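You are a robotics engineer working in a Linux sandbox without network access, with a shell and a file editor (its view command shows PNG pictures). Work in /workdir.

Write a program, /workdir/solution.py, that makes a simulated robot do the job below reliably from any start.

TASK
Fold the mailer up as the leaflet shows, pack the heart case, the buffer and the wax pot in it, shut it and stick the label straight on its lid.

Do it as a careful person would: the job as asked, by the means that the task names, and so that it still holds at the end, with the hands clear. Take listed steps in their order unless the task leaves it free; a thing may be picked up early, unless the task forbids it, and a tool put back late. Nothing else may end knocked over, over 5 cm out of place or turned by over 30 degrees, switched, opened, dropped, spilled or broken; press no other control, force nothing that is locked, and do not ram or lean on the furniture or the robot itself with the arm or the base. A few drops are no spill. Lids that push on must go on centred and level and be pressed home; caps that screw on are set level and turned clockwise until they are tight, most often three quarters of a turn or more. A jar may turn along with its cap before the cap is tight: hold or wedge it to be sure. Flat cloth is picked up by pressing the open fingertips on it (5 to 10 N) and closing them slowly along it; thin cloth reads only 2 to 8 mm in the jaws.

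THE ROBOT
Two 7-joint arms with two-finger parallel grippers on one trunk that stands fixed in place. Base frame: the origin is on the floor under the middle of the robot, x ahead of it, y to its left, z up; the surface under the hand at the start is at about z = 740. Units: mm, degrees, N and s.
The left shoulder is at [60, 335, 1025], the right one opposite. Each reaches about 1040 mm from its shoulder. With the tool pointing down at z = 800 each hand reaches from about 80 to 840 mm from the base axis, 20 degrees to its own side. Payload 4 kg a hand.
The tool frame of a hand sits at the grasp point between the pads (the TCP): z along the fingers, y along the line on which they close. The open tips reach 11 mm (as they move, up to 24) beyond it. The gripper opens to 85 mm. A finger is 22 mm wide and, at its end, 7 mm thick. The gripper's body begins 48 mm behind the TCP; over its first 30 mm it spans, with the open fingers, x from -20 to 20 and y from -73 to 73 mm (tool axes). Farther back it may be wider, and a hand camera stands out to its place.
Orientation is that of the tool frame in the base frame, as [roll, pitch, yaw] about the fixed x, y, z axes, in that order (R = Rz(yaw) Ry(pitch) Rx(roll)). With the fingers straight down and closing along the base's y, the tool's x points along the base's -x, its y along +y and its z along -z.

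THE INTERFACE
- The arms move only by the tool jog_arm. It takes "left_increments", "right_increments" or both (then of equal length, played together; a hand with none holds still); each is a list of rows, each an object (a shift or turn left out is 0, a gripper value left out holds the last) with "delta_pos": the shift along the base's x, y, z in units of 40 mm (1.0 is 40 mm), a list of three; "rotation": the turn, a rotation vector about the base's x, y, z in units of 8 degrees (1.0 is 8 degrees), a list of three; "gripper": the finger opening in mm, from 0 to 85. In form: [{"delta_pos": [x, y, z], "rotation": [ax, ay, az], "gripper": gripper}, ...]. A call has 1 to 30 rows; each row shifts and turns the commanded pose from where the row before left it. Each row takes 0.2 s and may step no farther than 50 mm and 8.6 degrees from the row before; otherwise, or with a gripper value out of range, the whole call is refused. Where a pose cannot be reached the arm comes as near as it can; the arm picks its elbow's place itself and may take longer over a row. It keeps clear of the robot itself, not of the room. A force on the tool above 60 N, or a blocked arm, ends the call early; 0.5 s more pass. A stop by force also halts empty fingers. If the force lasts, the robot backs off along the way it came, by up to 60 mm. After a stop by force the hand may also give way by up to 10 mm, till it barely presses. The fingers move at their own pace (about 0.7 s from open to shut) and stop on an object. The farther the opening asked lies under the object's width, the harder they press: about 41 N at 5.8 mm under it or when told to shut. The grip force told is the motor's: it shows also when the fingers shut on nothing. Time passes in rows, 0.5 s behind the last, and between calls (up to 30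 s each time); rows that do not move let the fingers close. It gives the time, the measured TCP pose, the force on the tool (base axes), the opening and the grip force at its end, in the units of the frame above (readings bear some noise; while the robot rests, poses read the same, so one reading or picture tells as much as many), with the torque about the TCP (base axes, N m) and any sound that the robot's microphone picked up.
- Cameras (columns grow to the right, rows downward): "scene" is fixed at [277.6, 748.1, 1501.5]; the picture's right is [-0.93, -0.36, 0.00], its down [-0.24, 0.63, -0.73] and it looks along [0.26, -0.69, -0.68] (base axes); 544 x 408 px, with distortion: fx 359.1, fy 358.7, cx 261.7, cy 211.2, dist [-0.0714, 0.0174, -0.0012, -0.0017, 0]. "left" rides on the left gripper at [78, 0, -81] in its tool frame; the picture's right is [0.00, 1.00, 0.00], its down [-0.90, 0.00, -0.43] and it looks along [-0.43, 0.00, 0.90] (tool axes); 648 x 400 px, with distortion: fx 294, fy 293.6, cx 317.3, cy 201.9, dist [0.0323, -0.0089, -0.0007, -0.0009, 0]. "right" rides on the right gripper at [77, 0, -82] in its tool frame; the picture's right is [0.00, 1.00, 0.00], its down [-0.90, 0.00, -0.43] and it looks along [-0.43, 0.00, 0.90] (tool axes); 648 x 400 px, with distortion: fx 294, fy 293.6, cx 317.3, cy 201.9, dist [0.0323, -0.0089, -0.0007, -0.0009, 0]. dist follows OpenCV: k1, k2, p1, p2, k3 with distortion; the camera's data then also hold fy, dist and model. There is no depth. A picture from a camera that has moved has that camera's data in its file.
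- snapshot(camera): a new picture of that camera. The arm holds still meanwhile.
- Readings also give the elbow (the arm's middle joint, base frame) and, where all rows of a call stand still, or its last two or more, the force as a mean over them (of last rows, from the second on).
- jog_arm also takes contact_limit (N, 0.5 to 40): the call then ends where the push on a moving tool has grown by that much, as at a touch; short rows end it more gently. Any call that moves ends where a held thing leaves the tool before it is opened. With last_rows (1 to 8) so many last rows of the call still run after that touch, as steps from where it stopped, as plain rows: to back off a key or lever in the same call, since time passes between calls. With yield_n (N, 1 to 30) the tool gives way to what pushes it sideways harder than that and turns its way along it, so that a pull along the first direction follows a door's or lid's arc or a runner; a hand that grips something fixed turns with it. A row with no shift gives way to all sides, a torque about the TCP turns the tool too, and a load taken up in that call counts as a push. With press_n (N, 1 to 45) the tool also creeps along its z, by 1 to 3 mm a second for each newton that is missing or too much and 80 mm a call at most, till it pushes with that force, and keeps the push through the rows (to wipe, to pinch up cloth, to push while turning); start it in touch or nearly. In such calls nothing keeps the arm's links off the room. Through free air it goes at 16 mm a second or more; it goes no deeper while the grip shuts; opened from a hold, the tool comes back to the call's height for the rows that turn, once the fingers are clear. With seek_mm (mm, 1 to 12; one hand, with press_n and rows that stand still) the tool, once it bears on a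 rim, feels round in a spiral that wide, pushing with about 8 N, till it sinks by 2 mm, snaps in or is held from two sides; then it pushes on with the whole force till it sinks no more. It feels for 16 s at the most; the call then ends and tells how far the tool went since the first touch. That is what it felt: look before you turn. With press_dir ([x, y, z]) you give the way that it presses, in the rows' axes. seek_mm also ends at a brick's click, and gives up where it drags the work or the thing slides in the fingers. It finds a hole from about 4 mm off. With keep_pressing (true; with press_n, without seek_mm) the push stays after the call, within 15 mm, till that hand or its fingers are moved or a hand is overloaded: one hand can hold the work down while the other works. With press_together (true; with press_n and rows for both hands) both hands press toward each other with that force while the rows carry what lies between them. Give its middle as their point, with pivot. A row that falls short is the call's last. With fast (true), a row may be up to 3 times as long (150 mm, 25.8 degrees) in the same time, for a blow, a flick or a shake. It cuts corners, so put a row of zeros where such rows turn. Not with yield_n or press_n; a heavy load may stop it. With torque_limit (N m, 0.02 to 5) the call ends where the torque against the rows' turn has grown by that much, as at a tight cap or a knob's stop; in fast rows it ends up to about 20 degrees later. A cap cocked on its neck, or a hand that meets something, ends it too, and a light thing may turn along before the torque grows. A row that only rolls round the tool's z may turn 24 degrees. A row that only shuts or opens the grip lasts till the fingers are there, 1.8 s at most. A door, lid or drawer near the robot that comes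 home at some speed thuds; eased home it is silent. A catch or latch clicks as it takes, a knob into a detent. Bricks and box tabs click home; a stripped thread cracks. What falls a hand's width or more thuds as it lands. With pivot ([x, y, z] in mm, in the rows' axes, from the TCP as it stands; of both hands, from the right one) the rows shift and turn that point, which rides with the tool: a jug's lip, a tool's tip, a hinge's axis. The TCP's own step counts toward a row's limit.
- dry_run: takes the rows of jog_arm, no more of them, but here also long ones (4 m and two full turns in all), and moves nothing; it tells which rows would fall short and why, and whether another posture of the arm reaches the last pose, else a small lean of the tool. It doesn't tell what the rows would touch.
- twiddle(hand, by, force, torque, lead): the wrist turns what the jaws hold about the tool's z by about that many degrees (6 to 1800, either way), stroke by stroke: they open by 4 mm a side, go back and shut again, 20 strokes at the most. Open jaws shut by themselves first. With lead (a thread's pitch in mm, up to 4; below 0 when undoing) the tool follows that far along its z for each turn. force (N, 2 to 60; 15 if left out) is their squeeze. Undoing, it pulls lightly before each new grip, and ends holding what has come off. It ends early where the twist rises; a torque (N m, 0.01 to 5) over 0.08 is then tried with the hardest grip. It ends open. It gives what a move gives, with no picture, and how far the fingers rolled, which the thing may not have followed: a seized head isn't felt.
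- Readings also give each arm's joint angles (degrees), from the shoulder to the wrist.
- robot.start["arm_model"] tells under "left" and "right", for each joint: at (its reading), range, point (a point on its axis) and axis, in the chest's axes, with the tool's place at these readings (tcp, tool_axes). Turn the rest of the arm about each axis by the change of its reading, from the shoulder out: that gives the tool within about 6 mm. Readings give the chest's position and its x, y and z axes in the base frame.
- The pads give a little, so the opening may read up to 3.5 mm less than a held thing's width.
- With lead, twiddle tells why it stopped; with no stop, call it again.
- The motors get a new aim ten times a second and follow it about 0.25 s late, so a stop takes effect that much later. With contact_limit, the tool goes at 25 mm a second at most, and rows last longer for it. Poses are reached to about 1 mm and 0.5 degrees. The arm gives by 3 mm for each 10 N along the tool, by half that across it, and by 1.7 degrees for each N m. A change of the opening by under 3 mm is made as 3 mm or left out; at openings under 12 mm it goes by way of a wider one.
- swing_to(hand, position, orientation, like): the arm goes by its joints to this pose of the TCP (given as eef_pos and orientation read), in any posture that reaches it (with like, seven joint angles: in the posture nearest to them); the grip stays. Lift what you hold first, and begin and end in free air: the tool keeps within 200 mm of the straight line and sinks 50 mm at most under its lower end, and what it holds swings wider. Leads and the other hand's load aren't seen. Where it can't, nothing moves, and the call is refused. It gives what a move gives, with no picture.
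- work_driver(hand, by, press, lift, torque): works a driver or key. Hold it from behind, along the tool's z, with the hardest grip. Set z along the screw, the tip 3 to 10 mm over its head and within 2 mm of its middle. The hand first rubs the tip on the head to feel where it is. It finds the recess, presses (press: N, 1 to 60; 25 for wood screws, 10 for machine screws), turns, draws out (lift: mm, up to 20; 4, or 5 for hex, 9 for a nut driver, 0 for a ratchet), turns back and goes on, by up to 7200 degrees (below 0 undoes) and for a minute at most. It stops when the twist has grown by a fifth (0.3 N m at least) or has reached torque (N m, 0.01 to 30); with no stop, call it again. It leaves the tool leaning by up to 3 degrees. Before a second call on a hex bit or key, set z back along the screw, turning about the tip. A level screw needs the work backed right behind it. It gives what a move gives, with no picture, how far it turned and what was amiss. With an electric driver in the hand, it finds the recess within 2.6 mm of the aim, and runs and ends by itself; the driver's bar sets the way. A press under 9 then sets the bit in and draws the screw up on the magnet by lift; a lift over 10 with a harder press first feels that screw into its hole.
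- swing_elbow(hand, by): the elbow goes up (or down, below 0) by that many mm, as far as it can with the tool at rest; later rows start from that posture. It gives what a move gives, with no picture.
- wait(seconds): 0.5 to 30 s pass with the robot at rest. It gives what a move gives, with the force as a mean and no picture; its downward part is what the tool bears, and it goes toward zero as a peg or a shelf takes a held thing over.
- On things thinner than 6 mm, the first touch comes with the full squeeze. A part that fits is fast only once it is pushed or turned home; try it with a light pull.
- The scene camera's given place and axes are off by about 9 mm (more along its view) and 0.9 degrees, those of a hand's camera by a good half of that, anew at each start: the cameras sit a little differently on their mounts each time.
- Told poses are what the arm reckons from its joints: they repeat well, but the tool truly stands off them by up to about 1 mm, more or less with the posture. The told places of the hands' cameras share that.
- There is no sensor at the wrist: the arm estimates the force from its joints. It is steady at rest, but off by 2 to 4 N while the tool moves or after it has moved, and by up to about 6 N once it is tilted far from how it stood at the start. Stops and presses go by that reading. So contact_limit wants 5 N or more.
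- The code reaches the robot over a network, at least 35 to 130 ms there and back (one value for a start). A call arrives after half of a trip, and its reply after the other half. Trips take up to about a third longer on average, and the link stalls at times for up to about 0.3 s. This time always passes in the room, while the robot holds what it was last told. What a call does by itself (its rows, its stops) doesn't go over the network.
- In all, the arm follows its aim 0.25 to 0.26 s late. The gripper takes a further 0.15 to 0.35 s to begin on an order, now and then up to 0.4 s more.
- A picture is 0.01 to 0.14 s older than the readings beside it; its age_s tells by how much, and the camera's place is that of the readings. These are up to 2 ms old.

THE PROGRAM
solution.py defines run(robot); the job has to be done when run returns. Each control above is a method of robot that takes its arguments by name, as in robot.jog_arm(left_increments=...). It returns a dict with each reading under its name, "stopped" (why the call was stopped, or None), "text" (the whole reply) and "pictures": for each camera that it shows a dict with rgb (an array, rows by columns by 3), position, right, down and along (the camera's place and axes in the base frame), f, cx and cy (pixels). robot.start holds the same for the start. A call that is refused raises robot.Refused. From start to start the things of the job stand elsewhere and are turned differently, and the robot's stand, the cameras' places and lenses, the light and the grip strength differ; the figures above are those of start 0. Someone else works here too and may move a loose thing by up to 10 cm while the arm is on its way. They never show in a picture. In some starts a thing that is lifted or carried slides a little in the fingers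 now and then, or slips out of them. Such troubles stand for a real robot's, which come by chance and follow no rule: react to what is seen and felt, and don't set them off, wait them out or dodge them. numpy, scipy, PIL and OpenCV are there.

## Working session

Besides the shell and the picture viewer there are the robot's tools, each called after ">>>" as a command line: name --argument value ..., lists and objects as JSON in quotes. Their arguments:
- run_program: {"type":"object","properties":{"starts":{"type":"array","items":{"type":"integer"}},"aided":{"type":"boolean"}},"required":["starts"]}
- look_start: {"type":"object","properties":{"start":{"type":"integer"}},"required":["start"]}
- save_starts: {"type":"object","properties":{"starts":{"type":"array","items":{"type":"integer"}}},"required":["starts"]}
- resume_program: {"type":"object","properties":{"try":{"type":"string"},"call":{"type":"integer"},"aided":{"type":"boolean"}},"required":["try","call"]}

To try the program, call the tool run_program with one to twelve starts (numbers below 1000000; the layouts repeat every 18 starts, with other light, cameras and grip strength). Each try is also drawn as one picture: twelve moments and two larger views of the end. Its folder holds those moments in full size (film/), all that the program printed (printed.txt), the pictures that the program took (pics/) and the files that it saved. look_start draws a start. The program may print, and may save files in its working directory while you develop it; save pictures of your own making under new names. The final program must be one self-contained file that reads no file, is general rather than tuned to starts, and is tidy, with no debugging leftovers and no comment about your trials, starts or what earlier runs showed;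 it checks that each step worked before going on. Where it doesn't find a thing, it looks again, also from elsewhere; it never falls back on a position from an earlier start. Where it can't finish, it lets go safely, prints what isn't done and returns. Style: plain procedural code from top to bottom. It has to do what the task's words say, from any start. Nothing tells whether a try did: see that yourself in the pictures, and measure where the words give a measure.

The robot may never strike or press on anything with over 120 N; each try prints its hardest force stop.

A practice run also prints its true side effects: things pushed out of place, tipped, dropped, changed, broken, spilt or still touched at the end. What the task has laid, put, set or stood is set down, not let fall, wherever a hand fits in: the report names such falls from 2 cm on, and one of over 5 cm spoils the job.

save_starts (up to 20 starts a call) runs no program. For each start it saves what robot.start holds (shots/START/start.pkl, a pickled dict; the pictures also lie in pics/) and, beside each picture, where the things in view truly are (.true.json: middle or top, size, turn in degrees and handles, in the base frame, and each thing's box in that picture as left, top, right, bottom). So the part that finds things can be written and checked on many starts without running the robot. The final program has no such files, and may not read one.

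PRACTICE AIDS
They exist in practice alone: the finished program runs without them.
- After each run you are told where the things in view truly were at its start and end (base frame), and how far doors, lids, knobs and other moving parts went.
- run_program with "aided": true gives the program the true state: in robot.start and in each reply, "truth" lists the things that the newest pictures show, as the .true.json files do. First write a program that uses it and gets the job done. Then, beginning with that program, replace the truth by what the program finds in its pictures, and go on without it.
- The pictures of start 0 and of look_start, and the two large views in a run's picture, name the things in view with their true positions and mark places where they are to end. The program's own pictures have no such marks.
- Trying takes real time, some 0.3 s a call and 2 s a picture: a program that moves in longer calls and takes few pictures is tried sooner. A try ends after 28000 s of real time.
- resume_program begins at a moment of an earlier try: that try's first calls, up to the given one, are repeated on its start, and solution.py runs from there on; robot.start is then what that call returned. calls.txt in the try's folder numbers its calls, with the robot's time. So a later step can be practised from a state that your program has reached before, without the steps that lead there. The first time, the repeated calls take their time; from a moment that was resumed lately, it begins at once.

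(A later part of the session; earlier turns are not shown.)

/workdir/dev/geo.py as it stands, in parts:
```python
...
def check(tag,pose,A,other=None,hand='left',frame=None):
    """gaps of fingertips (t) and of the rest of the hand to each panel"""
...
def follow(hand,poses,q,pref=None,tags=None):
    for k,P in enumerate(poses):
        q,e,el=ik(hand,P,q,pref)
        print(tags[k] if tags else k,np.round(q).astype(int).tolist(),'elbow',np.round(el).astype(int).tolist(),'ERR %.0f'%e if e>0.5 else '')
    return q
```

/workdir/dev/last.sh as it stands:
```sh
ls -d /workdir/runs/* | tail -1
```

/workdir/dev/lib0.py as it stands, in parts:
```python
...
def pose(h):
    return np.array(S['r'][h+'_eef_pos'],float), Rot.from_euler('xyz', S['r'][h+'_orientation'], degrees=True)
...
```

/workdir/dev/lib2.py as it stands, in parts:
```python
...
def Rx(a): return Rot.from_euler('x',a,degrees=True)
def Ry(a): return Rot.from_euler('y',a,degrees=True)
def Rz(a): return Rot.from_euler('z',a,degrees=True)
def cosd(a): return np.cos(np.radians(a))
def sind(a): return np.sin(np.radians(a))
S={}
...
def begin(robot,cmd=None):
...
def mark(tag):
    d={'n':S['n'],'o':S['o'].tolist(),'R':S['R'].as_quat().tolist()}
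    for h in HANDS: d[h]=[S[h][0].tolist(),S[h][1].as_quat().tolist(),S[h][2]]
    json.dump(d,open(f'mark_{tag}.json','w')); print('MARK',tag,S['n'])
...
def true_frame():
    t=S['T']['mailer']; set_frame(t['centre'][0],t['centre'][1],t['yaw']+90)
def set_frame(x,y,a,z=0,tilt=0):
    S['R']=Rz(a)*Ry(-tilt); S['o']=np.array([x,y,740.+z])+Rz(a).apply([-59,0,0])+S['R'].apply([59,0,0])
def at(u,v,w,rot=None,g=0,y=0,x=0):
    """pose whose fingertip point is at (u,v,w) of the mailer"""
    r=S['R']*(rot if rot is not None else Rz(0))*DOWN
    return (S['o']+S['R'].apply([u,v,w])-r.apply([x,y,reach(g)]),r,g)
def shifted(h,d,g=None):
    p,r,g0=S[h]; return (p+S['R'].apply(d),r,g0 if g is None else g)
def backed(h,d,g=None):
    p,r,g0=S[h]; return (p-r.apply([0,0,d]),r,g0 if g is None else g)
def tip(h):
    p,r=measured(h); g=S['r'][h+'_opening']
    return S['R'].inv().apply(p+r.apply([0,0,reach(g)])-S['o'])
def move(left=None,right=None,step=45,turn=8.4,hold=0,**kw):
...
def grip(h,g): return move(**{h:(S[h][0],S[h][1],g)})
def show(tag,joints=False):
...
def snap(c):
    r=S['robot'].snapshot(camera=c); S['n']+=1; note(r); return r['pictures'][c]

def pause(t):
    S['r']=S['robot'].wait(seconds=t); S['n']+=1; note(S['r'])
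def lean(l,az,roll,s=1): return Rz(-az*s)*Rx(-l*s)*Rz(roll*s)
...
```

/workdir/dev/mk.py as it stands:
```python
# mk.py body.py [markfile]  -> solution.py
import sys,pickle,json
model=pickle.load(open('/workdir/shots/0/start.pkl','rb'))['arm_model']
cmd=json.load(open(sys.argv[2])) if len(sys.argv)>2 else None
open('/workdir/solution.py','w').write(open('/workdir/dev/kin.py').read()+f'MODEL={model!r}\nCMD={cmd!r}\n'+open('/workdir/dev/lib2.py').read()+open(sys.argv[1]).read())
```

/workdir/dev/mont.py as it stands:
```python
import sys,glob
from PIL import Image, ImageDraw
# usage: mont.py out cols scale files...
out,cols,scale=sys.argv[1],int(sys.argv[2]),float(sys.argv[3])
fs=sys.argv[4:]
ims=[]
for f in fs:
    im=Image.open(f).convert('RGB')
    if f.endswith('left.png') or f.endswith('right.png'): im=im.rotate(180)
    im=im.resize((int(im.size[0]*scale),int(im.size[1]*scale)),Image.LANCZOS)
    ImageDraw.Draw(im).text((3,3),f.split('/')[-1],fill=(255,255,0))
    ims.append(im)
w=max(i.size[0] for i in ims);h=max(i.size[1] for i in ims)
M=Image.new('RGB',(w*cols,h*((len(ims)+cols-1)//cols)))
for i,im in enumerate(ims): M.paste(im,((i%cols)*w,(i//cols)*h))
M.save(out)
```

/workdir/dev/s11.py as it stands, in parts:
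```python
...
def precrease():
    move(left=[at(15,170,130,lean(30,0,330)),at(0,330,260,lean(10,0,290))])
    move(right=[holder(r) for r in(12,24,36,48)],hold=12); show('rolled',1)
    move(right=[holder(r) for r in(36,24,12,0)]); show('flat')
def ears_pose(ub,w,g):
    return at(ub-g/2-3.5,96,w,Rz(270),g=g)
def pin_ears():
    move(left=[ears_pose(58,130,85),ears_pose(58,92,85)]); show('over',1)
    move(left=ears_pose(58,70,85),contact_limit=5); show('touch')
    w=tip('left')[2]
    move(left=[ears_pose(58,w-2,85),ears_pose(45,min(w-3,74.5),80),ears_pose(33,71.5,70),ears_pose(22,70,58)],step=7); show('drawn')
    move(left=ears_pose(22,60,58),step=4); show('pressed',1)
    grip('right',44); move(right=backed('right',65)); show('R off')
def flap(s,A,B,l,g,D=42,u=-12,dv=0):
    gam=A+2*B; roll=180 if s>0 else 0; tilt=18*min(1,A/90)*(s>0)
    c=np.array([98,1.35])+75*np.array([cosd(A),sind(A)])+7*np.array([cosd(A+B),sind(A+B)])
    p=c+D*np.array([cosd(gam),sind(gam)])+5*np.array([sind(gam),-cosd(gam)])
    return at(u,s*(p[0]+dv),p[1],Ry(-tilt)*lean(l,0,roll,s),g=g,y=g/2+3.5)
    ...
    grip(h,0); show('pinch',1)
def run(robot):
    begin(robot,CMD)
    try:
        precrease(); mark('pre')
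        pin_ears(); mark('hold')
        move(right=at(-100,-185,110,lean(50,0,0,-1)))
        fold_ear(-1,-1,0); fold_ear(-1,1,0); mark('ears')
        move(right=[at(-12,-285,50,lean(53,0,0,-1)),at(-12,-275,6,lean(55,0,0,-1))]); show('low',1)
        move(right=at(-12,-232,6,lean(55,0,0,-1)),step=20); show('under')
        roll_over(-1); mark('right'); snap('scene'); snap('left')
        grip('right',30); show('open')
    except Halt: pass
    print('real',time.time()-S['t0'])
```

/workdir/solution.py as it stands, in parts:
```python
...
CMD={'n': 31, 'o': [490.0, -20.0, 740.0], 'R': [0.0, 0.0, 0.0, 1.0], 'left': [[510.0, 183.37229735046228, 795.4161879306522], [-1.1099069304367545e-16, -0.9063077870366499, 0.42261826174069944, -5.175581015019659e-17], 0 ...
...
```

View /workdir/runs/029_start0/film.png

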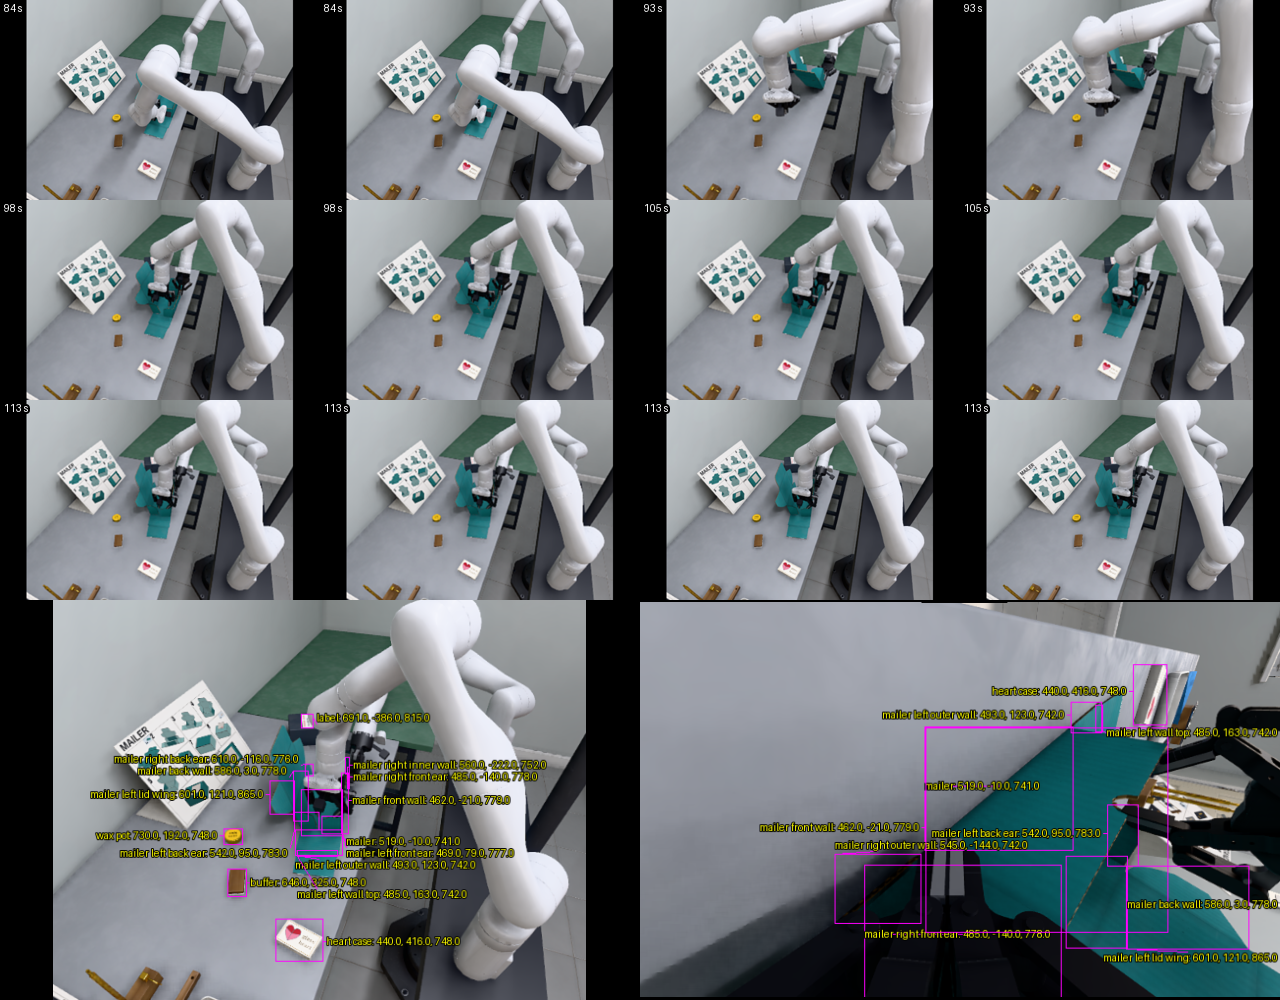

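```bash
cd /workdir; python - <<'E'
s=open('dev/s11.py').read()
i=s.index("def run(robot)")
s=s[:i]+'''def run(robot):
    begin(robot,CMD)
    try:
        move(left=[ears_pose(58,130,85),ears_pose(58,92,85)]); show('over',1); snap('left')
        move(left=ears_pose(58,70,85),contact_limit=5); show('touch'); snap('left')
        for u,w,g in[(58,74,85),(50,73,85),(42,72,85),(34,71,85),(34,67,85)]:
            move(left=ears_pose(u,w,g),step=4); show('drag'); snap('left')
    except Halt: pass
'''
open('dev/s12.py','w').write(s)
E
python dev/mk.py dev/s12.py runs/029_start0/mark_pre.json
```

```text
(no output)
```

>>> resume_program --try "029_start0" --call 34 --aided true

```text
start 0: the program ran to its end; ended at 105 s after 14 calls; force stops 0; side effects: pk box front is still touched; pk box left front ear is still touched; pk box left back ear is still touched; pk box left dust is still touched; picture: runs/030_start0/film.png
truly, at the start (base frame, mm): mailer middle [517.0, -25.0, 741.0], turned -106.0 degrees; heart case middle [440.0, 416.0, 748.0], turned 170.0 degrees; mailer inside top [520.0, -26.0, 743.0], turned -106.0 degrees; buffer middle [646.0, 325.0, 748.0], turned 115.0 degrees; wax pot middle [730.0, 192.0, 748.0], turned 25.0 degrees; label middle [691.0, -386.0, 815.0], turned -65.0 degrees; mailer right outer wall middle [478.0, -155.0, 741.0], turned to -0.0 degrees (shut 90.0, open 0.0); mailer right wall top middle [467.0, -194.0, 741.0], turned to 0.0 degrees (shut 90.0, open 0.0); mailer right back ear middle [573.0, -168.0, 741.0], turned to 0.0 degrees (shut 90.0, open 0.0); mailer right inner wall middle [455.0, -233.0, 741.0], turned to 0.0 degrees (shut 90.0, open 0.0); mailer right front ear middle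 [391.0, -114.0, 741.0], turned to -0.0 degrees (shut 90.0, open 0.0); mailer back wall middle [609.0, -52.0, 741.0], turned to -0.0 degrees (shut 90.0, open 0.0); mailer right lid wing middle [667.0, -189.0, 741.0], turned to 0.0 degrees (shut 90.0, open 0.0); mailer left front ear middle [460.0, 119.0, 741.0], turned to -0.0 degrees (shut 90.0, open 0.0); mailer front wall middle [424.0, 2.0, 741.0], turned to -0.0 degrees (shut 90.0, open 0.0); mailer lid middle [700.0, -79.0, 741.0], turned to -0.0 degrees (shut 90.0, open 0.0)
truly, at the end (base frame, mm): mailer middle [489.0, -19.0, 742.0], turned -90.0 degrees; heart case middle [440.0, 416.0, 748.0], turned 170.0 degrees; mailer inside top [493.0, -19.0, 743.0], turned -90.0 degrees; buffer middle [646.0, 325.0, 748.0], turned 115.0 degrees; wax pot middle [730.0, 192.0, 748.0], turned 25.0 degrees; label middle [691.0, -386.0, 815.0], turned -65.0 degrees; mailer left front ear middle [457.0, 79.0, 778.0], turned to 83.4 degrees (shut 90.0, open 0.0); mailer right front ear middle [430.0, -141.0, 778.0], turned to -1.1 degrees (shut 90.0, open 0.0); mailer left back ear middle [523.0, 81.0, 778.0], turned to 78.8 degrees (shut 90.0, open 0.0); mailer front wall middle [430.0, -19.0, 779.0], turned to 90.1 degrees (shut 90.0, open 0.0); mailer left outer wall middle [489.0, 117.0, 742.0], turned to 0.1 degrees (shut 90.0, open 0.0); mailer left lid wing middle [564.0, 94.0, 873.0], turned to -19.2 degrees (shut 90.0, open 0.0); mailer right outer wall middle [489.0, -155.0, 742.0], turned to 0.1 degrees (shut 90.0, open 0.0); mailer left wall top middle [489.0, 157.0, 742.0], turned to 0.9 degrees (shut 90.0, open 0.0); mailer back wall middle [549.0, -19.0, 779.0], turned to 88.4 degrees (shut 90.0, open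 0.0); mailer right back ear middle [550.0, -141.0, 778.0], turned to -0.8 degrees (shut 90.0, open 0.0)
truly, parts that move: mailer right outer wall turns from 90 (shut) to 0 (open) degrees: -0 at the start, -0 to 2.2 on the way, 0.1 at the end; mailer right wall top turns from 90 (shut) to 0 (open) degrees: 0 at the start, 0 to 0 on the way, 0 at the end; mailer right back ear turns from 90 (shut) to 0 (open) degrees: 0 at the start, -1.1 to 0 on the way, -0.8 at the end; mailer right inner wall turns from 90 (shut) to 0 (open) degrees: 0 at the start, 0 to 0 on the way, 0 at the end; mailer right front ear turns from 90 (shut) to 0 (open) degrees: -0 at the start, -1.1 to -0 on the way, -1.1 at the end; mailer back wall turns from 90 (shut) to 0 (open) degrees: -0 at the start, -0 to 88.4 on the way, 88.4 at the end; mailer right lid wing turns from 90 (shut) to 0 (open) degrees: 0 at the start, 0 to 1.1 on the way, 1.1 at the end; mailer left front ear turns from 90 (shut) to 0 (open) degrees: -0 at the start, -0 to 84.4 on the way, 83.4 at the end
#35 t98 over: L[10.3,95.3,92.3] g85.1 F[0,0,-1] R[-58.7,-60.5,42.5] g2.9 F[0,1,4] gap 63/172
      [27, 39, -4, 90, 4, 51, -123][299, 213, 1351] [-3, 40, -33, 115, 4, 22, 64][327, -350, 1349]
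      [489, -19, 742] 0.0 0 bw=68 fw=90 lbe=81 lfe=84 llw=-19 lid=-3 rfe=-1
STOP stopped in row 1 (left hand): the force on the tool changed by as much as was asked; the commanded pose now lies on the row's line, as far along as th
#37 t100 touch: L[11.0,95.5,77.8] g85.1 F[0,1,2] R[-59.0,-60.7,43.0] g2.9 F[-1,1,2] gap 64/161
      [489, -19, 742] 0.0 0 bw=68 fw=90 lbe=81 lfe=84 llw=-19 lid=-3 rfe=-1
#39 t101 drag: L[12.9,95.7,76.8] g86.0 F[1,0,3] R[-59.0,-61.0,42.8] g2.9 F[-1,0,1] gap 66/163
      [489, -20, 742] 0.0 0 bw=69 fw=90 lbe=80 lfe=84 llw=-19 lid=-3 rfe=-1
#41 t102 drag: L[4.4,96.1,74.7] g86.0 F[1,1,2] R[-59.1,-60.9,42.8] g2.9 F[-1,0,1] gap 61/159
      [489, -19, 742] 0.0 0 bw=77 fw=90 lbe=79 lfe=84 llw=-19 lid=-3 rfe=-1
#43 t103 drag: L[-3.3,96.2,74.0] g86.0 F[2,0,2] R[-59.0,-60.9,42.8] g2.9 F[-1,0,1] gap 57/158
      [489, -19, 742] 0.0 0 bw=82 fw=90 lbe=79 lfe=84 llw=-19 lid=-3 rfe=-1
#45 t104 drag: L[-11.6,96.3,73.5] g86.0 F[2,0,3] R[-59.0,-60.9,42.7] g2.9 F[-1,0,1] gap 53/156
      [489, -19, 742] 0.0 0 bw=87 fw=90 lbe=79 lfe=83 llw=-19 lid=-3 rfe=-1
#47 t105 drag: L[-12.2,96.3,72.6] g86.9 F[0,1,8] R[-58.8,-60.9,42.7] g2.9 F[-1,0,0] gap 53/156
      [489, -19, 742] 0.0 0 bw=88 fw=90 lbe=79 lfe=83 llw=-19 lid=-3 rfe=-1
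```

```bash
cd /workdir; python dev/mont.py /tmp/m.png 3 0.8 $(ls $(sh dev/last.sh)/pics/*left.png | head -6)
```

```text
(no output)
```

View /tmp/m.png

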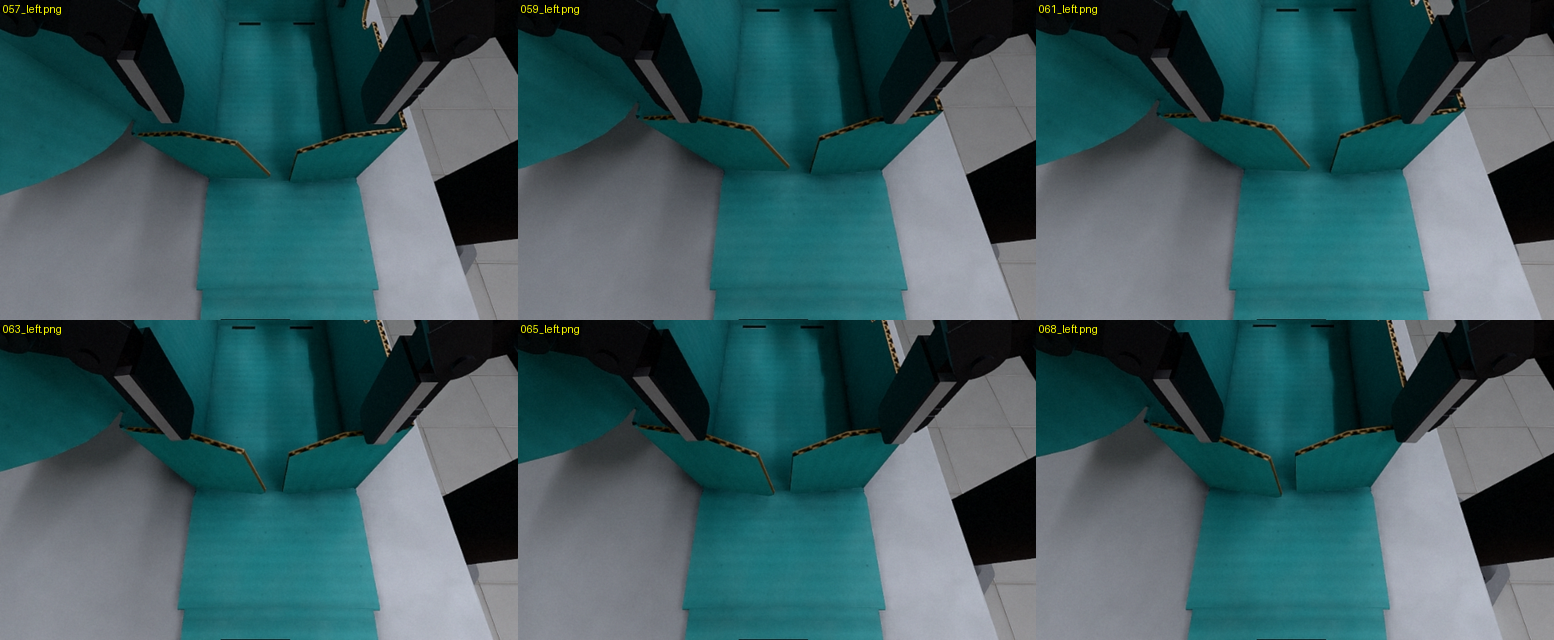

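```bash
cd /workdir; python - <<'E'
s=open('dev/s11.py').read()
a=s.index("def pin_ears"); b=s.index("def flap")
s=s[:a]+'''def pin_ears():
    G=66
    move(left=[ears_pose(58,130,G),ears_pose(58,92,G)]); show('over',1)
    move(left=ears_pose(58,70,G),contact_limit=5); show('touch')
    w=tip('left')[2]
    move(left=[ears_pose(58,w-3.5,G),ears_pose(42,72,G),ears_pose(25,70.5,G)],step=5); show('drawn')
    move(left=ears_pose(26,59,G),step=4); show('pressed',1); snap('left')
    grip('right',44); move(right=backed('right',65)); show('R off')
'''+s[b:]
s=s.replace("        precrease(); mark('pre')\n","")
open('dev/s11.py','w').write(s)
E
python dev/mk.py dev/s11.py runs/029_start0/mark_pre.json
```

```text
(no output)
```

>>> resume_program --try "029_start0" --call 34 --aided true

```text
start 0: the program ran to its end; ended at 107 s after 7 calls; force stops 0; side effects: pk box left front ear is still touched; pk box left back ear is still touched; picture: runs/031_start0/film.png
truly, at the start (base frame, mm): mailer middle [517.0, -25.0, 741.0], turned -106.0 degrees; heart case middle [440.0, 416.0, 748.0], turned 170.0 degrees; mailer inside top [520.0, -26.0, 743.0], turned -106.0 degrees; buffer middle [646.0, 325.0, 748.0], turned 115.0 degrees; wax pot middle [730.0, 192.0, 748.0], turned 25.0 degrees; label middle [691.0, -386.0, 815.0], turned -65.0 degrees; mailer right outer wall middle [478.0, -155.0, 741.0], turned to -0.0 degrees (shut 90.0, open 0.0); mailer right wall top middle [467.0, -194.0, 741.0], turned to 0.0 degrees (shut 90.0, open 0.0); mailer right back ear middle [573.0, -168.0, 741.0], turned to 0.0 degrees (shut 90.0, open 0.0); mailer right inner wall middle [455.0, -233.0, 741.0], turned to 0.0 degrees (shut 90.0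, open 0.0); mailer right front ear middle [391.0, -114.0, 741.0], turned to -0.0 degrees (shut 90.0, open 0.0); mailer back wall middle [609.0, -52.0, 741.0], turned to -0.0 degrees (shut 90.0, open 0.0); mailer right lid wing middle [667.0, -189.0, 741.0], turned to 0.0 degrees (shut 90.0, open 0.0); mailer left front ear middle [460.0, 119.0, 741.0], turned to -0.0 degrees (shut 90.0, open 0.0); mailer front wall middle [424.0, 2.0, 741.0], turned to -0.0 degrees (shut 90.0, open 0.0); mailer lid middle [700.0, -79.0, 741.0], turned to -0.0 degrees (shut 90.0, open 0.0)
truly, at the end (base frame, mm): mailer middle [488.0, -19.0, 741.0], turned -90.0 degrees; heart case middle [440.0, 416.0, 748.0], turned 170.0 degrees; mailer inside top [492.0, -19.0, 743.0], turned -90.0 degrees; buffer middle [646.0, 325.0, 748.0], turned 115.0 degrees; wax pot middle [730.0, 192.0, 748.0], turned 25.0 degrees; label middle [691.0, -386.0, 815.0], turned -65.0 degrees; mailer left front ear middle [455.0, 78.0, 778.0], turned to 85.4 degrees (shut 90.0, open 0.0); mailer right front ear middle [427.0, -141.0, 778.0], turned to -1.1 degrees (shut 90.0, open 0.0); mailer left back ear middle [521.0, 81.0, 777.0], turned to 77.3 degrees (shut 90.0, open 0.0); mailer front wall middle [428.0, -19.0, 779.0], turned to 88.2 degrees (shut 90.0, open 0.0); mailer left lid wing middle [559.0, 94.0, 873.0], turned to -20.5 degrees (shut 90.0, open 0.0); mailer left outer wall middle [489.0, 117.0, 741.0], turned to 0.0 degrees (shut 90.0, open 0.0); mailer right outer wall middle [488.0, -155.0, 742.0], turned to 0.2 degrees (shut 90.0, open 0.0); mailer left wall top middle [489.0, 157.0, 742.0], turned to 0.9 degrees (shut 90.0, open 0.0); mailer back wall middle [546.0, -20.0, 779.0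], turned to 91.0 degrees (shut 90.0, open 0.0); mailer lid middle [549.0, -20.0, 874.0], turned to -4.1 degrees (shut 90.0, open 0.0)
truly, parts that move: mailer right outer wall turns from 90 (shut) to 0 (open) degrees: -0 at the start, -0 to 2.2 on the way, 0.2 at the end; mailer right wall top turns from 90 (shut) to 0 (open) degrees: 0 at the start, 0 to 0 on the way, 0 at the end; mailer right back ear turns from 90 (shut) to 0 (open) degrees: 0 at the start, -1.1 to 0 on the way, -0.8 at the end; mailer right inner wall turns from 90 (shut) to 0 (open) degrees: 0 at the start, 0 to 0 on the way, 0 at the end; mailer right front ear turns from 90 (shut) to 0 (open) degrees: -0 at the start, -1.1 to -0 on the way, -1.1 at the end; mailer back wall turns from 90 (shut) to 0 (open) degrees: -0 at the start, -0 to 92.4 on the way, 91 at the end; mailer right lid wing turns from 90 (shut) to 0 (open) degrees: 0 at the start, 0 to 1.1 on the way, 1.1 at the end; mailer left front ear turns from 90 (shut) to 0 (open) degrees: -0 at the start, -0 to 85.4 on the way, 85.4 at the end
#35 t98 over: L[19.7,94.9,91.6] g66.4 F[0,0,-1] R[-58.7,-60.5,42.5] g2.9 F[-1,2,3] gap 71/178
      [27, 40, -4, 88, 4, 53, -122][302, 214, 1349] [-3, 40, -33, 115, 4, 22, 64][327, -350, 1349]
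      [489, -19, 742] 0.0 0 bw=68 fw=90 lbe=81 lfe=84 llw=-19 lid=-3 rfe=-1
STOP stopped in row 1 (left hand): the force on the tool changed by as much as was asked; the commanded pose now lies on the row's line, as far along as th
#36 t99 touch: L[21.4,94.8,78.2] g66.4 F[0,0,0] R[-58.8,-60.6,42.8] g2.9 F[-1,3,3] gap 70/168
      [489, -19, 742] 0.0 0 bw=68 fw=90 lbe=80 lfe=84 llw=-19 lid=-3 rfe=-1
#37 t102 drawn: L[-10.6,96.3,71.8] g67.1 F[3,2,3] R[-59.2,-61.2,42.3] g2.9 F[-2,0,0] gap 53/159
      [489, -19, 742] 0.0 0 bw=91 fw=90 lbe=76 lfe=83 llw=-19 lid=-3 rfe=-1
#38 t103 pressed: L[-10.4,95.7,70.4] g67.5 F[-2,5,20] R[-59.2,-61.1,42.3] g3.3 F[1,0,2] gap 52/159
      [29, 39, -4, 95, 3, 46, -124][293, 208, 1353] [-3, 40, -33, 114, 4, 23, 64][329, -350, 1348]
      [488, -19, 741] 0.0 0 bw=92 fw=91 lbe=77 lfe=85 llw=-19 lid=-5 rfe=-1
STOP stopped in row 1 (left hand): the held thing left the tool; the commanded pose is now the measured one
#41 t107 stopped: L[-7.1,94.9,70.8] g66.0 F[1,2,3] R[-58.9,-64.0,52.1] g44.0 F[-1,0,-1] gap 54/154
      [488, -19, 741] 0.0 0 bw=91 fw=88 lbe=77 lfe=85 llw=-20 lid=-4 rfe=-1
real 41.37427544593811
```

```bash
cd /workdir; python - <<'E'
s=open('dev/s11.py').read()
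s=s.replace("move(left=ears_pose(26,59,G),step=4); show('pressed',1); snap('left')","move(left=S['left'],hold=3,press_n=26,keep_pressing=True); show('pressed',1)")
s=s.replace("grip('right',44); move(right","grip('right',44); show('R open'); move(right")
open('dev/s11.py','w').write(s)
E
python dev/mk.py dev/s11.py runs/029_start0/mark_pre.json
```

```text
(no output)
```

>>> resume_program --try "029_start0" --call 34 --aided true

```text
start 0: the program ran to its end; ended at 119 s after 11 calls; force stops 0; side effects: pk box left front ear is still touched; picture: runs/032_start0/film.png
truly, at the start (base frame, mm): mailer middle [517.0, -25.0, 741.0], turned -106.0 degrees; heart case middle [440.0, 416.0, 748.0], turned 170.0 degrees; mailer inside top [520.0, -26.0, 743.0], turned -106.0 degrees; buffer middle [646.0, 325.0, 748.0], turned 115.0 degrees; wax pot middle [730.0, 192.0, 748.0], turned 25.0 degrees; label middle [691.0, -386.0, 815.0], turned -65.0 degrees; mailer right outer wall middle [478.0, -155.0, 741.0], turned to -0.0 degrees (shut 90.0, open 0.0); mailer right wall top middle [467.0, -194.0, 741.0], turned to 0.0 degrees (shut 90.0, open 0.0); mailer right back ear middle [573.0, -168.0, 741.0], turned to 0.0 degrees (shut 90.0, open 0.0); mailer right inner wall middle [455.0, -233.0, 741.0], turned to 0.0 degrees (shut 90.0, open 0.0); mailer right front ear middle [391.0, -114.0, 741.0], turned to -0.0 degrees (shut 90.0, open 0.0); mailer back wall middle [609.0, -52.0, 741.0], turned to -0.0 degrees (shut 90.0, open 0.0); mailer right lid wing middle [667.0, -189.0, 741.0], turned to 0.0 degrees (shut 90.0, open 0.0); mailer left front ear middle [460.0, 119.0, 741.0], turned to -0.0 degrees (shut 90.0, open 0.0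); mailer front wall middle [424.0, 2.0, 741.0], turned to -0.0 degrees (shut 90.0, open 0.0); mailer lid middle [700.0, -79.0, 741.0], turned to -0.0 degrees (shut 90.0, open 0.0)
truly, at the end (base frame, mm): mailer middle [489.0, -19.0, 741.0], turned -91.0 degrees; heart case middle [440.0, 416.0, 748.0], turned 170.0 degrees; mailer inside top [493.0, -19.0, 743.0], turned -91.0 degrees; buffer middle [646.0, 325.0, 748.0], turned 115.0 degrees; wax pot middle [730.0, 192.0, 748.0], turned 25.0 degrees; label middle [691.0, -386.0, 815.0], turned -65.0 degrees; mailer left front ear middle [458.0, 79.0, 777.0], turned to 83.4 degrees (shut 90.0, open 0.0); mailer left back ear middle [535.0, 82.0, 783.0], turned to 74.7 degrees (shut 90.0, open 0.0); mailer left outer wall middle [491.0, 117.0, 742.0], turned to 0.1 degrees (shut 90.0, open 0.0); mailer right back ear middle [557.0, -141.0, 776.0], turned to -0.8 degrees (shut 90.0, open 0.0); mailer right inner wall middle [487.0, -235.0, 752.0], turned to 1.1 degrees (shut 90.0, open 0.0); mailer left wall top middle [491.0, 158.0, 742.0], turned to 0.8 degrees (shut 90.0, open 0.0); mailer right wall top middle [487.0, -196.0, 742.0], turned to 13.3 degrees (shut 90.0, open 0.0); mailer front wall middle [431.0, -19.0, 779.0], turned to 90.8 degrees (shut 90.0, open 0.0); mailer right lid wing middle [586.0, -135.0, 868.0], turned to 1.1 degrees (shut 90.0, open 0.0); mailer right outer wall middle [488.0, -155.0, 742.0], turned to -0.0 degrees (shut 90.0, open 0.0)
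truly, parts that move: mailer right outer wall turns from 90 (shut) to 0 (open) degrees: -0 at the start, -0 to 2.2 on the way, -0 at the end; mailer right wall top turns from 90 (shut) to 0 (open) degrees: 0 at the start, 0 to 13.3 on the way, 13.3 at the end; mailer right back ear turns from 90 (shut) to 0 (open) degrees: 0 at the start, -1.1 to 0 on the way, -0.8 at the end; mailer right inner wall turns from 90 (shut) to 0 (open) degrees: 0 at the start, 0 to 1.1 on the way, 1.1 at the end; mailer right front ear turns from 90 (shut) to 0 (open) degrees: -0 at the start, -1.1 to 158.6 on the way, 87.8 at the end; mailer back wall turns from 90 (shut) to 0 (open) degrees: -0 at the start, -0 to 92.4 on the way, 74.2 at the end; mailer right lid wing turns from 90 (shut) to 0 (open) degrees: 0 at the start, 0 to 1.1 on the way, 1.1 at the end; mailer left front ear turns from 90 (shut) to 0 (open) degrees: -0 at the start, -0 to 85.8 on the way, 83.4 at the end
#35 t98 over: L[19.8,94.1,92.2] g66.4 F[0,0,-1] R[-58.7,-60.5,42.5] g2.9 F[-1,2,7] gap 70/178
      [27, 40, -4, 88, 4, 53, -122][302, 213, 1349] [-3, 40, -33, 115, 4, 22, 64][328, -350, 1349]
      [489, -19, 742] 0.0 0 bw=68 fw=90 lbe=81 lfe=84 llw=-19 lid=-3 rfe=-1
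STOP stopped in row 1 (left hand): the force on the tool changed by as much as was asked; the commanded pose now lies on the row's line, as far along as th
#36 t99 touch: L[20.2,95.3,78.1] g66.4 F[0,0,0] R[-58.9,-60.6,42.7] g2.9 F[-1,1,1] gap 70/168
      [489, -19, 742] 0.0 0 bw=67 fw=90 lbe=80 lfe=84 llw=-19 lid=-3 rfe=-1
#37 t102 drawn: L[-10.2,95.5,71.8] g66.9 F[3,2,3] R[-58.9,-60.5,42.6] g2.9 F[0,-1,0] gap 52/159
      [489, -19, 742] 0.0 0 bw=91 fw=90 lbe=79 lfe=83 llw=-19 lid=-3 rfe=-1
#38 t103 pressed: L[-9.4,94.6,69.8] g68.0 F[-3,4,25] R[-58.9,-60.5,42.5] g3.3 F[4,0,1] gap 50/157
      [28, 39, -5, 95, 4, 46, -125][294, 210, 1353] [-3, 40, -33, 114, 4, 24, 64][330, -351, 1347]
      [488, -19, 741] 0.0 0 bw=92 fw=92 lbe=79 lfe=86 llw=-19 lid=-5 rfe=-1
#39 t104 R open: L[-7.7,94.5,68.9] g68.9 F[-2,5,25] R[-59.2,-61.3,44.7] g44.0 F[0,1,0] gap 52/157
      [488, -19, 741] 0.0 0 bw=92 fw=92 lbe=79 lfe=86 llw=-19 lid=-5 rfe=-1
#40 t105 R off: L[-7.4,94.5,68.7] g68.9 F[0,3,24] R[-59.5,-83.7,105.9] g44.0 F[0,1,2] gap 84/137
      [488, -19, 741] 0.0 0 bw=92 fw=92 lbe=79 lfe=86 llw=-19 lid=-5 rfe=-1 rlw=1
MARK hold 40
#43 t115 ear160: L[-5.4,94.4,67.9] g69.3 F[0,4,25] ROT2 R[-33.9,-64.1,23.2] g0.0 F[2,2,0] gap 136/273
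      [488, -19, 741] 0.0 0 bw=92 fw=92 lbe=80 lfe=86 llw=-20 rfe=159
#44 t118 ear free: L[-10.0,94.9,43.4] g71.3 F[1,0,2] R[-20.1,-185.3,55.9] g0.0 F[-2,3,0] gap 236/319
      [489, -19, 741] -1.0 0 bw=76 fw=91 lbe=77 lfe=84 llw=-20 rfe=88
STOP stopped in row 3 (left hand): the held thing left the tool; the commanded pose is now the measured one
#45 t119 stopped: L[-11.1,95.3,42.5] g67.1 F[1,0,2] R[80.9,-184.9,47.3] g0.0 F[-2,1,0] gap 251/334
      [489, -19, 741] -1.0 0 bw=74 fw=91 lbe=75 lfe=83 rlw=1
real 61.88720464706421
```

```bash
cd /workdir; grep -v '^left\|^right\|^chest\|^time' $(sh dev/last.sh)/printed.txt | sed -n 7,36p
```

```text
#37 t102 drawn: L[-10.2,95.5,71.8] g66.9 F[3,2,3] R[-58.9,-60.5,42.6] g2.9 F[0,-1,0] gap 52/159
      [489, -19, 742] 0.0 0 bw=91 fw=90 lbe=79 lfe=83 llw=-19 lid=-3 rfe=-1
#38 t103 pressed: L[-9.4,94.6,69.8] g68.0 F[-3,4,25] R[-58.9,-60.5,42.5] g3.3 F[4,0,1] gap 50/157
      [28, 39, -5, 95, 4, 46, -125][294, 210, 1353] [-3, 40, -33, 114, 4, 24, 64][330, -351, 1347]
      [488, -19, 741] 0.0 0 bw=92 fw=92 lbe=79 lfe=86 llw=-19 lid=-5 rfe=-1
#39 t104 R open: L[-7.7,94.5,68.9] g68.9 F[-2,5,25] R[-59.2,-61.3,44.7] g44.0 F[0,1,0] gap 52/157
      [488, -19, 741] 0.0 0 bw=92 fw=92 lbe=79 lfe=86 llw=-19 lid=-5 rfe=-1
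#40 t105 R off: L[-7.4,94.5,68.7] g68.9 F[0,3,24] R[-59.5,-83.7,105.9] g44.0 F[0,1,2] gap 84/137
      [488, -19, 741] 0.0 0 bw=92 fw=92 lbe=79 lfe=86 llw=-19 lid=-5 rfe=-1 rlw=1
MARK hold 40
#43 t115 ear160: L[-5.4,94.4,67.9] g69.3 F[0,4,25] ROT2 R[-33.9,-64.1,23.2] g0.0 F[2,2,0] gap 136/273
      [488, -19, 741] 0.0 0 bw=92 fw=92 lbe=80 lfe=86 llw=-20 rfe=159
#44 t118 ear free: L[-10.0,94.9,43.4] g71.3 F[1,0,2] R[-20.1,-185.3,55.9] g0.0 F[-2,3,0] gap 236/319
      [489, -19, 741] -1.0 0 bw=76 fw=91 lbe=77 lfe=84 llw=-20 rfe=88
STOP stopped in row 3 (left hand): the held thing left the tool; the commanded pose is now the measured one
#45 t119 stopped: L[-11.1,95.3,42.5] g67.1 F[1,0,2] R[80.9,-184.9,47.3] g0.0 F[-2,1,0] gap 251/334
      [489, -19, 741] -1.0 0 bw=74 fw=91 lbe=75 lfe=83 rlw=1
real 61.88720464706421
```

```bash
cd /workdir; cat > dev/g7.py <<'E'
exec(open('/workdir/dev/geo.py').read())
set_frame(490,-20,0)
PV=np.array([0,-173,0.])
def turned(pose,pivot,rot):
    p,r,g=pose; c=S['o']+S['R'].apply(pivot); q=S['R']*rot*S['R'].inv()
    return (c+q.apply(p-c),q*r,g)
HOLD=Rx(15)*Rz(-90)
def holder(rho=0,t=0):
    return turned(turned(at(-59,-60,42,HOLD),[-59,0,1.35],Ry(t)),PV,Rx(rho))
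def rolled(rho):
    R0,o0=S['R'],S['o']
    S['R']=R0*Rx(rho); S['o']=o0+R0.apply(PV-Rx(rho).apply(PV)); return R0,o0
def backpush(th,rho,l,az,roll,d=52,v=70,off=12):
    p=np.array([59+d*cosd(th)+off*sind(th),v,1.35+d*sind(th)-off*cosd(th)])
    return at(*(PV+Rx(rho).apply(p-PV)),lean(l,az,roll))
for name,path in {'a':[(-20,48,62,15,270,0),(0,48,62,15,270,0),(15,46,62,17,258,0),(30,42,62,19,245,0),(45,35,62,21,230,0),(60,26,61,22,215,0),(75,14,60,22,198,0),(90,0,57,20,180,0),(105,0,54,15,170,-6),(120,0,52,10,160,-15),(137,0,50,5,150,-24)]}.items():
    print('--',name); P=[]; H=[]
    for th,rho,l,az,roll,t in path:
        p=backpush(th,rho,l,az,roll); P.append(p); H.append(holder(rho,t))
        R0,o0=rolled(rho); check(f'th{th}',p,{'front':90+t,'feL':85,'back':max(th,0),'lid':min(0,125-th)},other=H[-1]); check('   R',H[-1],{'back':max(th,0),'lid':0},hand='right'); S['R'],S['o']=R0,o0
    follow('left',P,[-16,53,-7,104,-58,54,-40],pref=[-15,60,-35,90,0,50,-20])
    follow('right',H[::2],[-4, 40, -34, 115, 6, 22, 63])
E
python dev/g7.py
```

```text
-- a
th-20: | low 128 wrist 614 other 208
   R: | low 111 wrist 388
th0: back t1/6 beL t9/5 wingL t16/6 | low 139 wrist 623 other 208
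   R: | low 111 wrist 388
th15: back t1/7 beL t10/7 | low 144 wrist 635 other 205
   R: | low 110 wrist 385
th30: back t1/6 beL t9/6 | low 148 wrist 643 other 199
   R: | low 108 wrist 380
th45: back t1/6 beL t9/4 wingL t16/7 | low 147 wrist 645 other 191
   R: | low 103 wrist 375
th60: back t1/4 beL t9/2@[-12,10,45] wingL t15/3@[-9,25,52] | low 133 wrist 638 other 180
   R: | low 94 wrist 375
th75: back t0/4 beL t9/4@[-12,10,45] wingL t15/2@[-9,25,52] | low 94 wrist 624 other 170
   R: | low 78 wrist 387
th90: back t1/5 lid t7/6 wingL t14/4@[-9,25,52] | low 47 wrist 599 other 161
   R: | low 55 wrist 415
th105: back t1/7 | low 53 wrist 559 other 155
   R: | low 54 wrist 381
th120: back t2/9 | low 52 wrist 520 other 156
   R: lid t74/5 flap t107/3@[62,28,182] wingR t77/7 | low 51 wrist 331
th137: back t2/11 | low 46 wrist 483 other 152
   R: lid t46/-8@[-9,40,70] flap t71/-13@[0,0,159] wingR t50/-8@[-9,40,70] | low 47 wrist 284
0 [-12, 65, -39, 67, -29, 65, -69] elbow [430, 416, 1205] 
1 [-10, 65, -40, 64, -29, 66, -72] elbow [433, 405, 1206] 
2 [-10, 67, -42, 60, -26, 69, -62] elbow [438, 402, 1195] 
3 [-10, 68, -44, 58, -22, 71, -50] elbow [443, 404, 1184] 
4 [-11, 71, -47, 57, -19, 73, -35] elbow [446, 414, 1169] 
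5 [-14, 72, -49, 59, -14, 72, -19] elbow [446, 432, 1159] 
6 [-18, 75, -52, 64, -9, 69, -1] elbow [444, 460, 1139] 
7 [-22, 78, -55, 70, -1, 61, 16] elbow [438, 491, 1115] 
8 [-26, 76, -58, 81, 4, 50, 18] elbow [423, 514, 1132] 
9 [-29, 75, -61, 90, 10, 41, 20] elbow [410, 533, 1139] 
10 [-31, 74, -62, 98, 17, 31, 20] elbow [401, 545, 1145] 
0 [-58, 75, -68, 117, 6, 31, 97] elbow [267, -679, 1136] 
1 [-57, 73, -67, 117, 6, 30, 95] elbow [273, -670, 1151] 
2 [-47, 62, -63, 119, 5, 24, 88] elbow [302, -607, 1229] 
3 [-20, 43, -46, 118, 4, 21, 71] elbow [325, -435, 1335] 
4 [9, 35, -23, 119, 8, 16, 56] elbow [297, -297, 1371] 
5 [41, 32, 6, 138, 6, -18, 50] elbow [232, -189, 1382] 
```

```bash
cd /workdir; cat > dev/p1.py <<'E'
def turned(pose,pivot,rot):
    p,r,g=pose; c=S['o']+S['R'].apply(pivot); q=S['R']*rot*S['R'].inv()
    return (c+q.apply(p-c),q*r,g)
def jaw(pose,g): return (pose[0],pose[1],g)
HOLD=Rx(15)*Rz(-90); PV=np.array([0,-173,0.])
def holder(rho=0,t=0):
    return turned(turned(at(-59,-60,42,HOLD),[-59,0,1.35],Ry(t)),PV,Rx(rho))
def take_front(u=-65):
    move(right=[at(u,-75,100,HOLD,g=54)])
    move(right=at(u,-60,44,HOLD,g=54),step=30)
    move(right=holder(),hold=2); show('grip',1)
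def drag(x,y,a):
    move(left=[shifted('left',[0,10,40]),at(0,200,110,lean(50,0,180))],right=[at(-85,-30,105,g=54)])
    take_front()
    set_frame(x,y,a,z=2); p2=holder(); set_frame(x,y,a)
    move(right=[p2,holder()],step=20,turn=5); show('dragged',1)
def backpush(th,rho,l,az,roll,d=52,v=72,off=12):
    p=np.array([59+d*cosd(th)+off*sind(th),v,1.35+d*sind(th)-off*cosd(th)])
    return at(*(PV+Rx(rho).apply(p-PV)),lean(l,az,roll))
def back_wall():
    move(left=[at(60,200,110,lean(55,10,225)),at(120,180,120,lean(64,18,270))],right=holder())
    move(right=[holder(r) for r in(12,24,36,48)]); show('rolled',1)
    move(left=backpush(-20,48,65,18,270),step=35)
    P=[(0,48,65,18,270,0),(15,46,65,21,258,0),(30,42,65,24,245,0),(45,35,64,27,230,0),(60,26,63,29,215,0),(75,14,61,29,198,0),(90,0,58,26,180,0),(105,0,54,20,170,-6),(120,0,52,14,160,-15),(132,0,50,10,153,-22),(143,0,50,6,148,-25)]
    for Q in(P[:4],P[4:7],P[7:]):
        move(left=[backpush(*p[:5]) for p in Q],right=[holder(p[1],p[5]) for p in Q],step=22,turn=8); show('th%d'%Q[-1][0],1)
    pause(4); show('held')
    move(left=[backpush(120,0,52,14,160),backpush(90,0,56,24,180),backpush(60,0,58,28,180,off=20),backpush(60,0,56,20,200,off=25,v=200)],right=[holder(0,-15),holder()],step=30); show('free')
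def ear(s,e,th,roll,out=0,D=38):
    off=11*abs(cosd(th))+4.5*sind(th)+1.35+out
    return at(e*(59-D*sind(th)+off*cosd(th)),s*(95+D*cosd(th)+off*sind(th)),22,lean(50,0,roll,s))
def fold_ear(s,e,roll):
    h='left' if s>0 else 'right'
    move(**{h:[at(e*100,s*185,45,lean(50,0,roll,s)),ear(s,e,0,roll,26)]})
    move(**{h:[ear(s,e,th,roll) for th in(10,30,50,70,90,110,130,145,160)]},step=14,hold=14); show('ear160')
    move(**{h:[ear(s,e,th,roll,3) for th in(130,100,70)]+[at(e*20,s*185,55,lean(50,0,roll,s))]},step=30); show('ear free')
def ears_pose(ub,w,g):
    return at(ub-g/2-3.5,96,w,Rz(270),g=g)
def pin_ears():
    G=66
    move(left=[at(20,150,110,lean(28,0,320),g=G),ears_pose(60,110,G),ears_pose(60,90,G)]); show('over',1); snap('left')
    move(left=ears_pose(60,70,G),contact_limit=5); show('touch')
    w=tip('left')[2]
    move(left=[ears_pose(60,w-3.5,G),ears_pose(42,72,G),ears_pose(25,70.5,G)],step=6); show('drawn')
    move(left=S['left'],hold=3,press_n=15,keep_pressing=True); show('pressed',1); snap('left')
    grip('right',44); move(right=backed('right',65)); show('R off')
def flap(s,A,B,l,g,D=42,u=-12,dv=0):
    gam=A+2*B; roll=180 if s>0 else 0; tilt=18*min(1,A/90)*(s>0)
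    c=np.array([98,1.35])+75*np.array([cosd(A),sind(A)])+7*np.array([cosd(A+B),sind(A+B)])
    p=c+D*np.array([cosd(gam),sind(gam)])+5*np.array([sind(gam),-cosd(gam)])
    return at(u,s*(p[0]+dv),p[1],Ry(-tilt)*lean(l,0,roll,s),g=g,y=g/2+3.5)
def roll_over(s):
    h='left' if s>0 else 'right'
    go=lambda P,**k: move(**{h:[flap(s,*a) for a in P]},**k)
    go([(20,0,53,0),(32,1,53,0),(45,2,52,0),(60,4,50,0),(75,6,45,0),(90,8,40,0)],step=20); show('A90',1)
    go([(90,14,36,12),(90,20,32,24),(90,26,29,36),(90,32,26,48),(90,38,23,58),(90,45,20,62)],step=20); show('B45',1); mark('B45'+h)
    go([(90,51,18,59),(90,56,15,55),(90,62,12,49),(90,68,10,42)],step=20); show('B68')
    go([(90,74,8,34),(90,80,5,26),(90,85,2,18)],step=20); show('B85')
    go([(90,90,0,9.7)]); show('B90')
    grip(h,0); show('pinch',1)
def run(robot):
    begin(robot,CMD); true_frame()
    try:
        drag(500,-20,0); mark('dragged')
        fold_ear(1,-1,180); mark('fe')
        back_wall(); mark('back')
        fold_ear(1,1,360); mark('be')
        pin_ears(); mark('hold')
        move(right=at(-100,-185,110,lean(50,0,0,-1)))
        fold_ear(-1,-1,0); fold_ear(-1,1,0); mark('ears'); snap('left')
        move(right=[at(-12,-285,50,lean(53,0,0,-1)),at(-12,-275,6,lean(55,0,0,-1))]); show('low',1)
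        move(right=at(-12,-232,6,lean(55,0,0,-1)),step=20); show('under')
        roll_over(-1); mark('right'); snap('scene'); snap('left')
        grip('right',30); show('open')
    except Halt: pass
    print('real',time.time()-S['t0'])
E
python dev/mk.py dev/p1.py runs/017_start0/mark_front.json
cat > dev/pr.sh <<'E'
grep -v '^left\|^right\|^chest\|^time' $(sh /workdir/dev/last.sh)/printed.txt | cut -c1-200 | sed -n "${1:-1},${2:-200}p"
E
```

```text
(no output)
```

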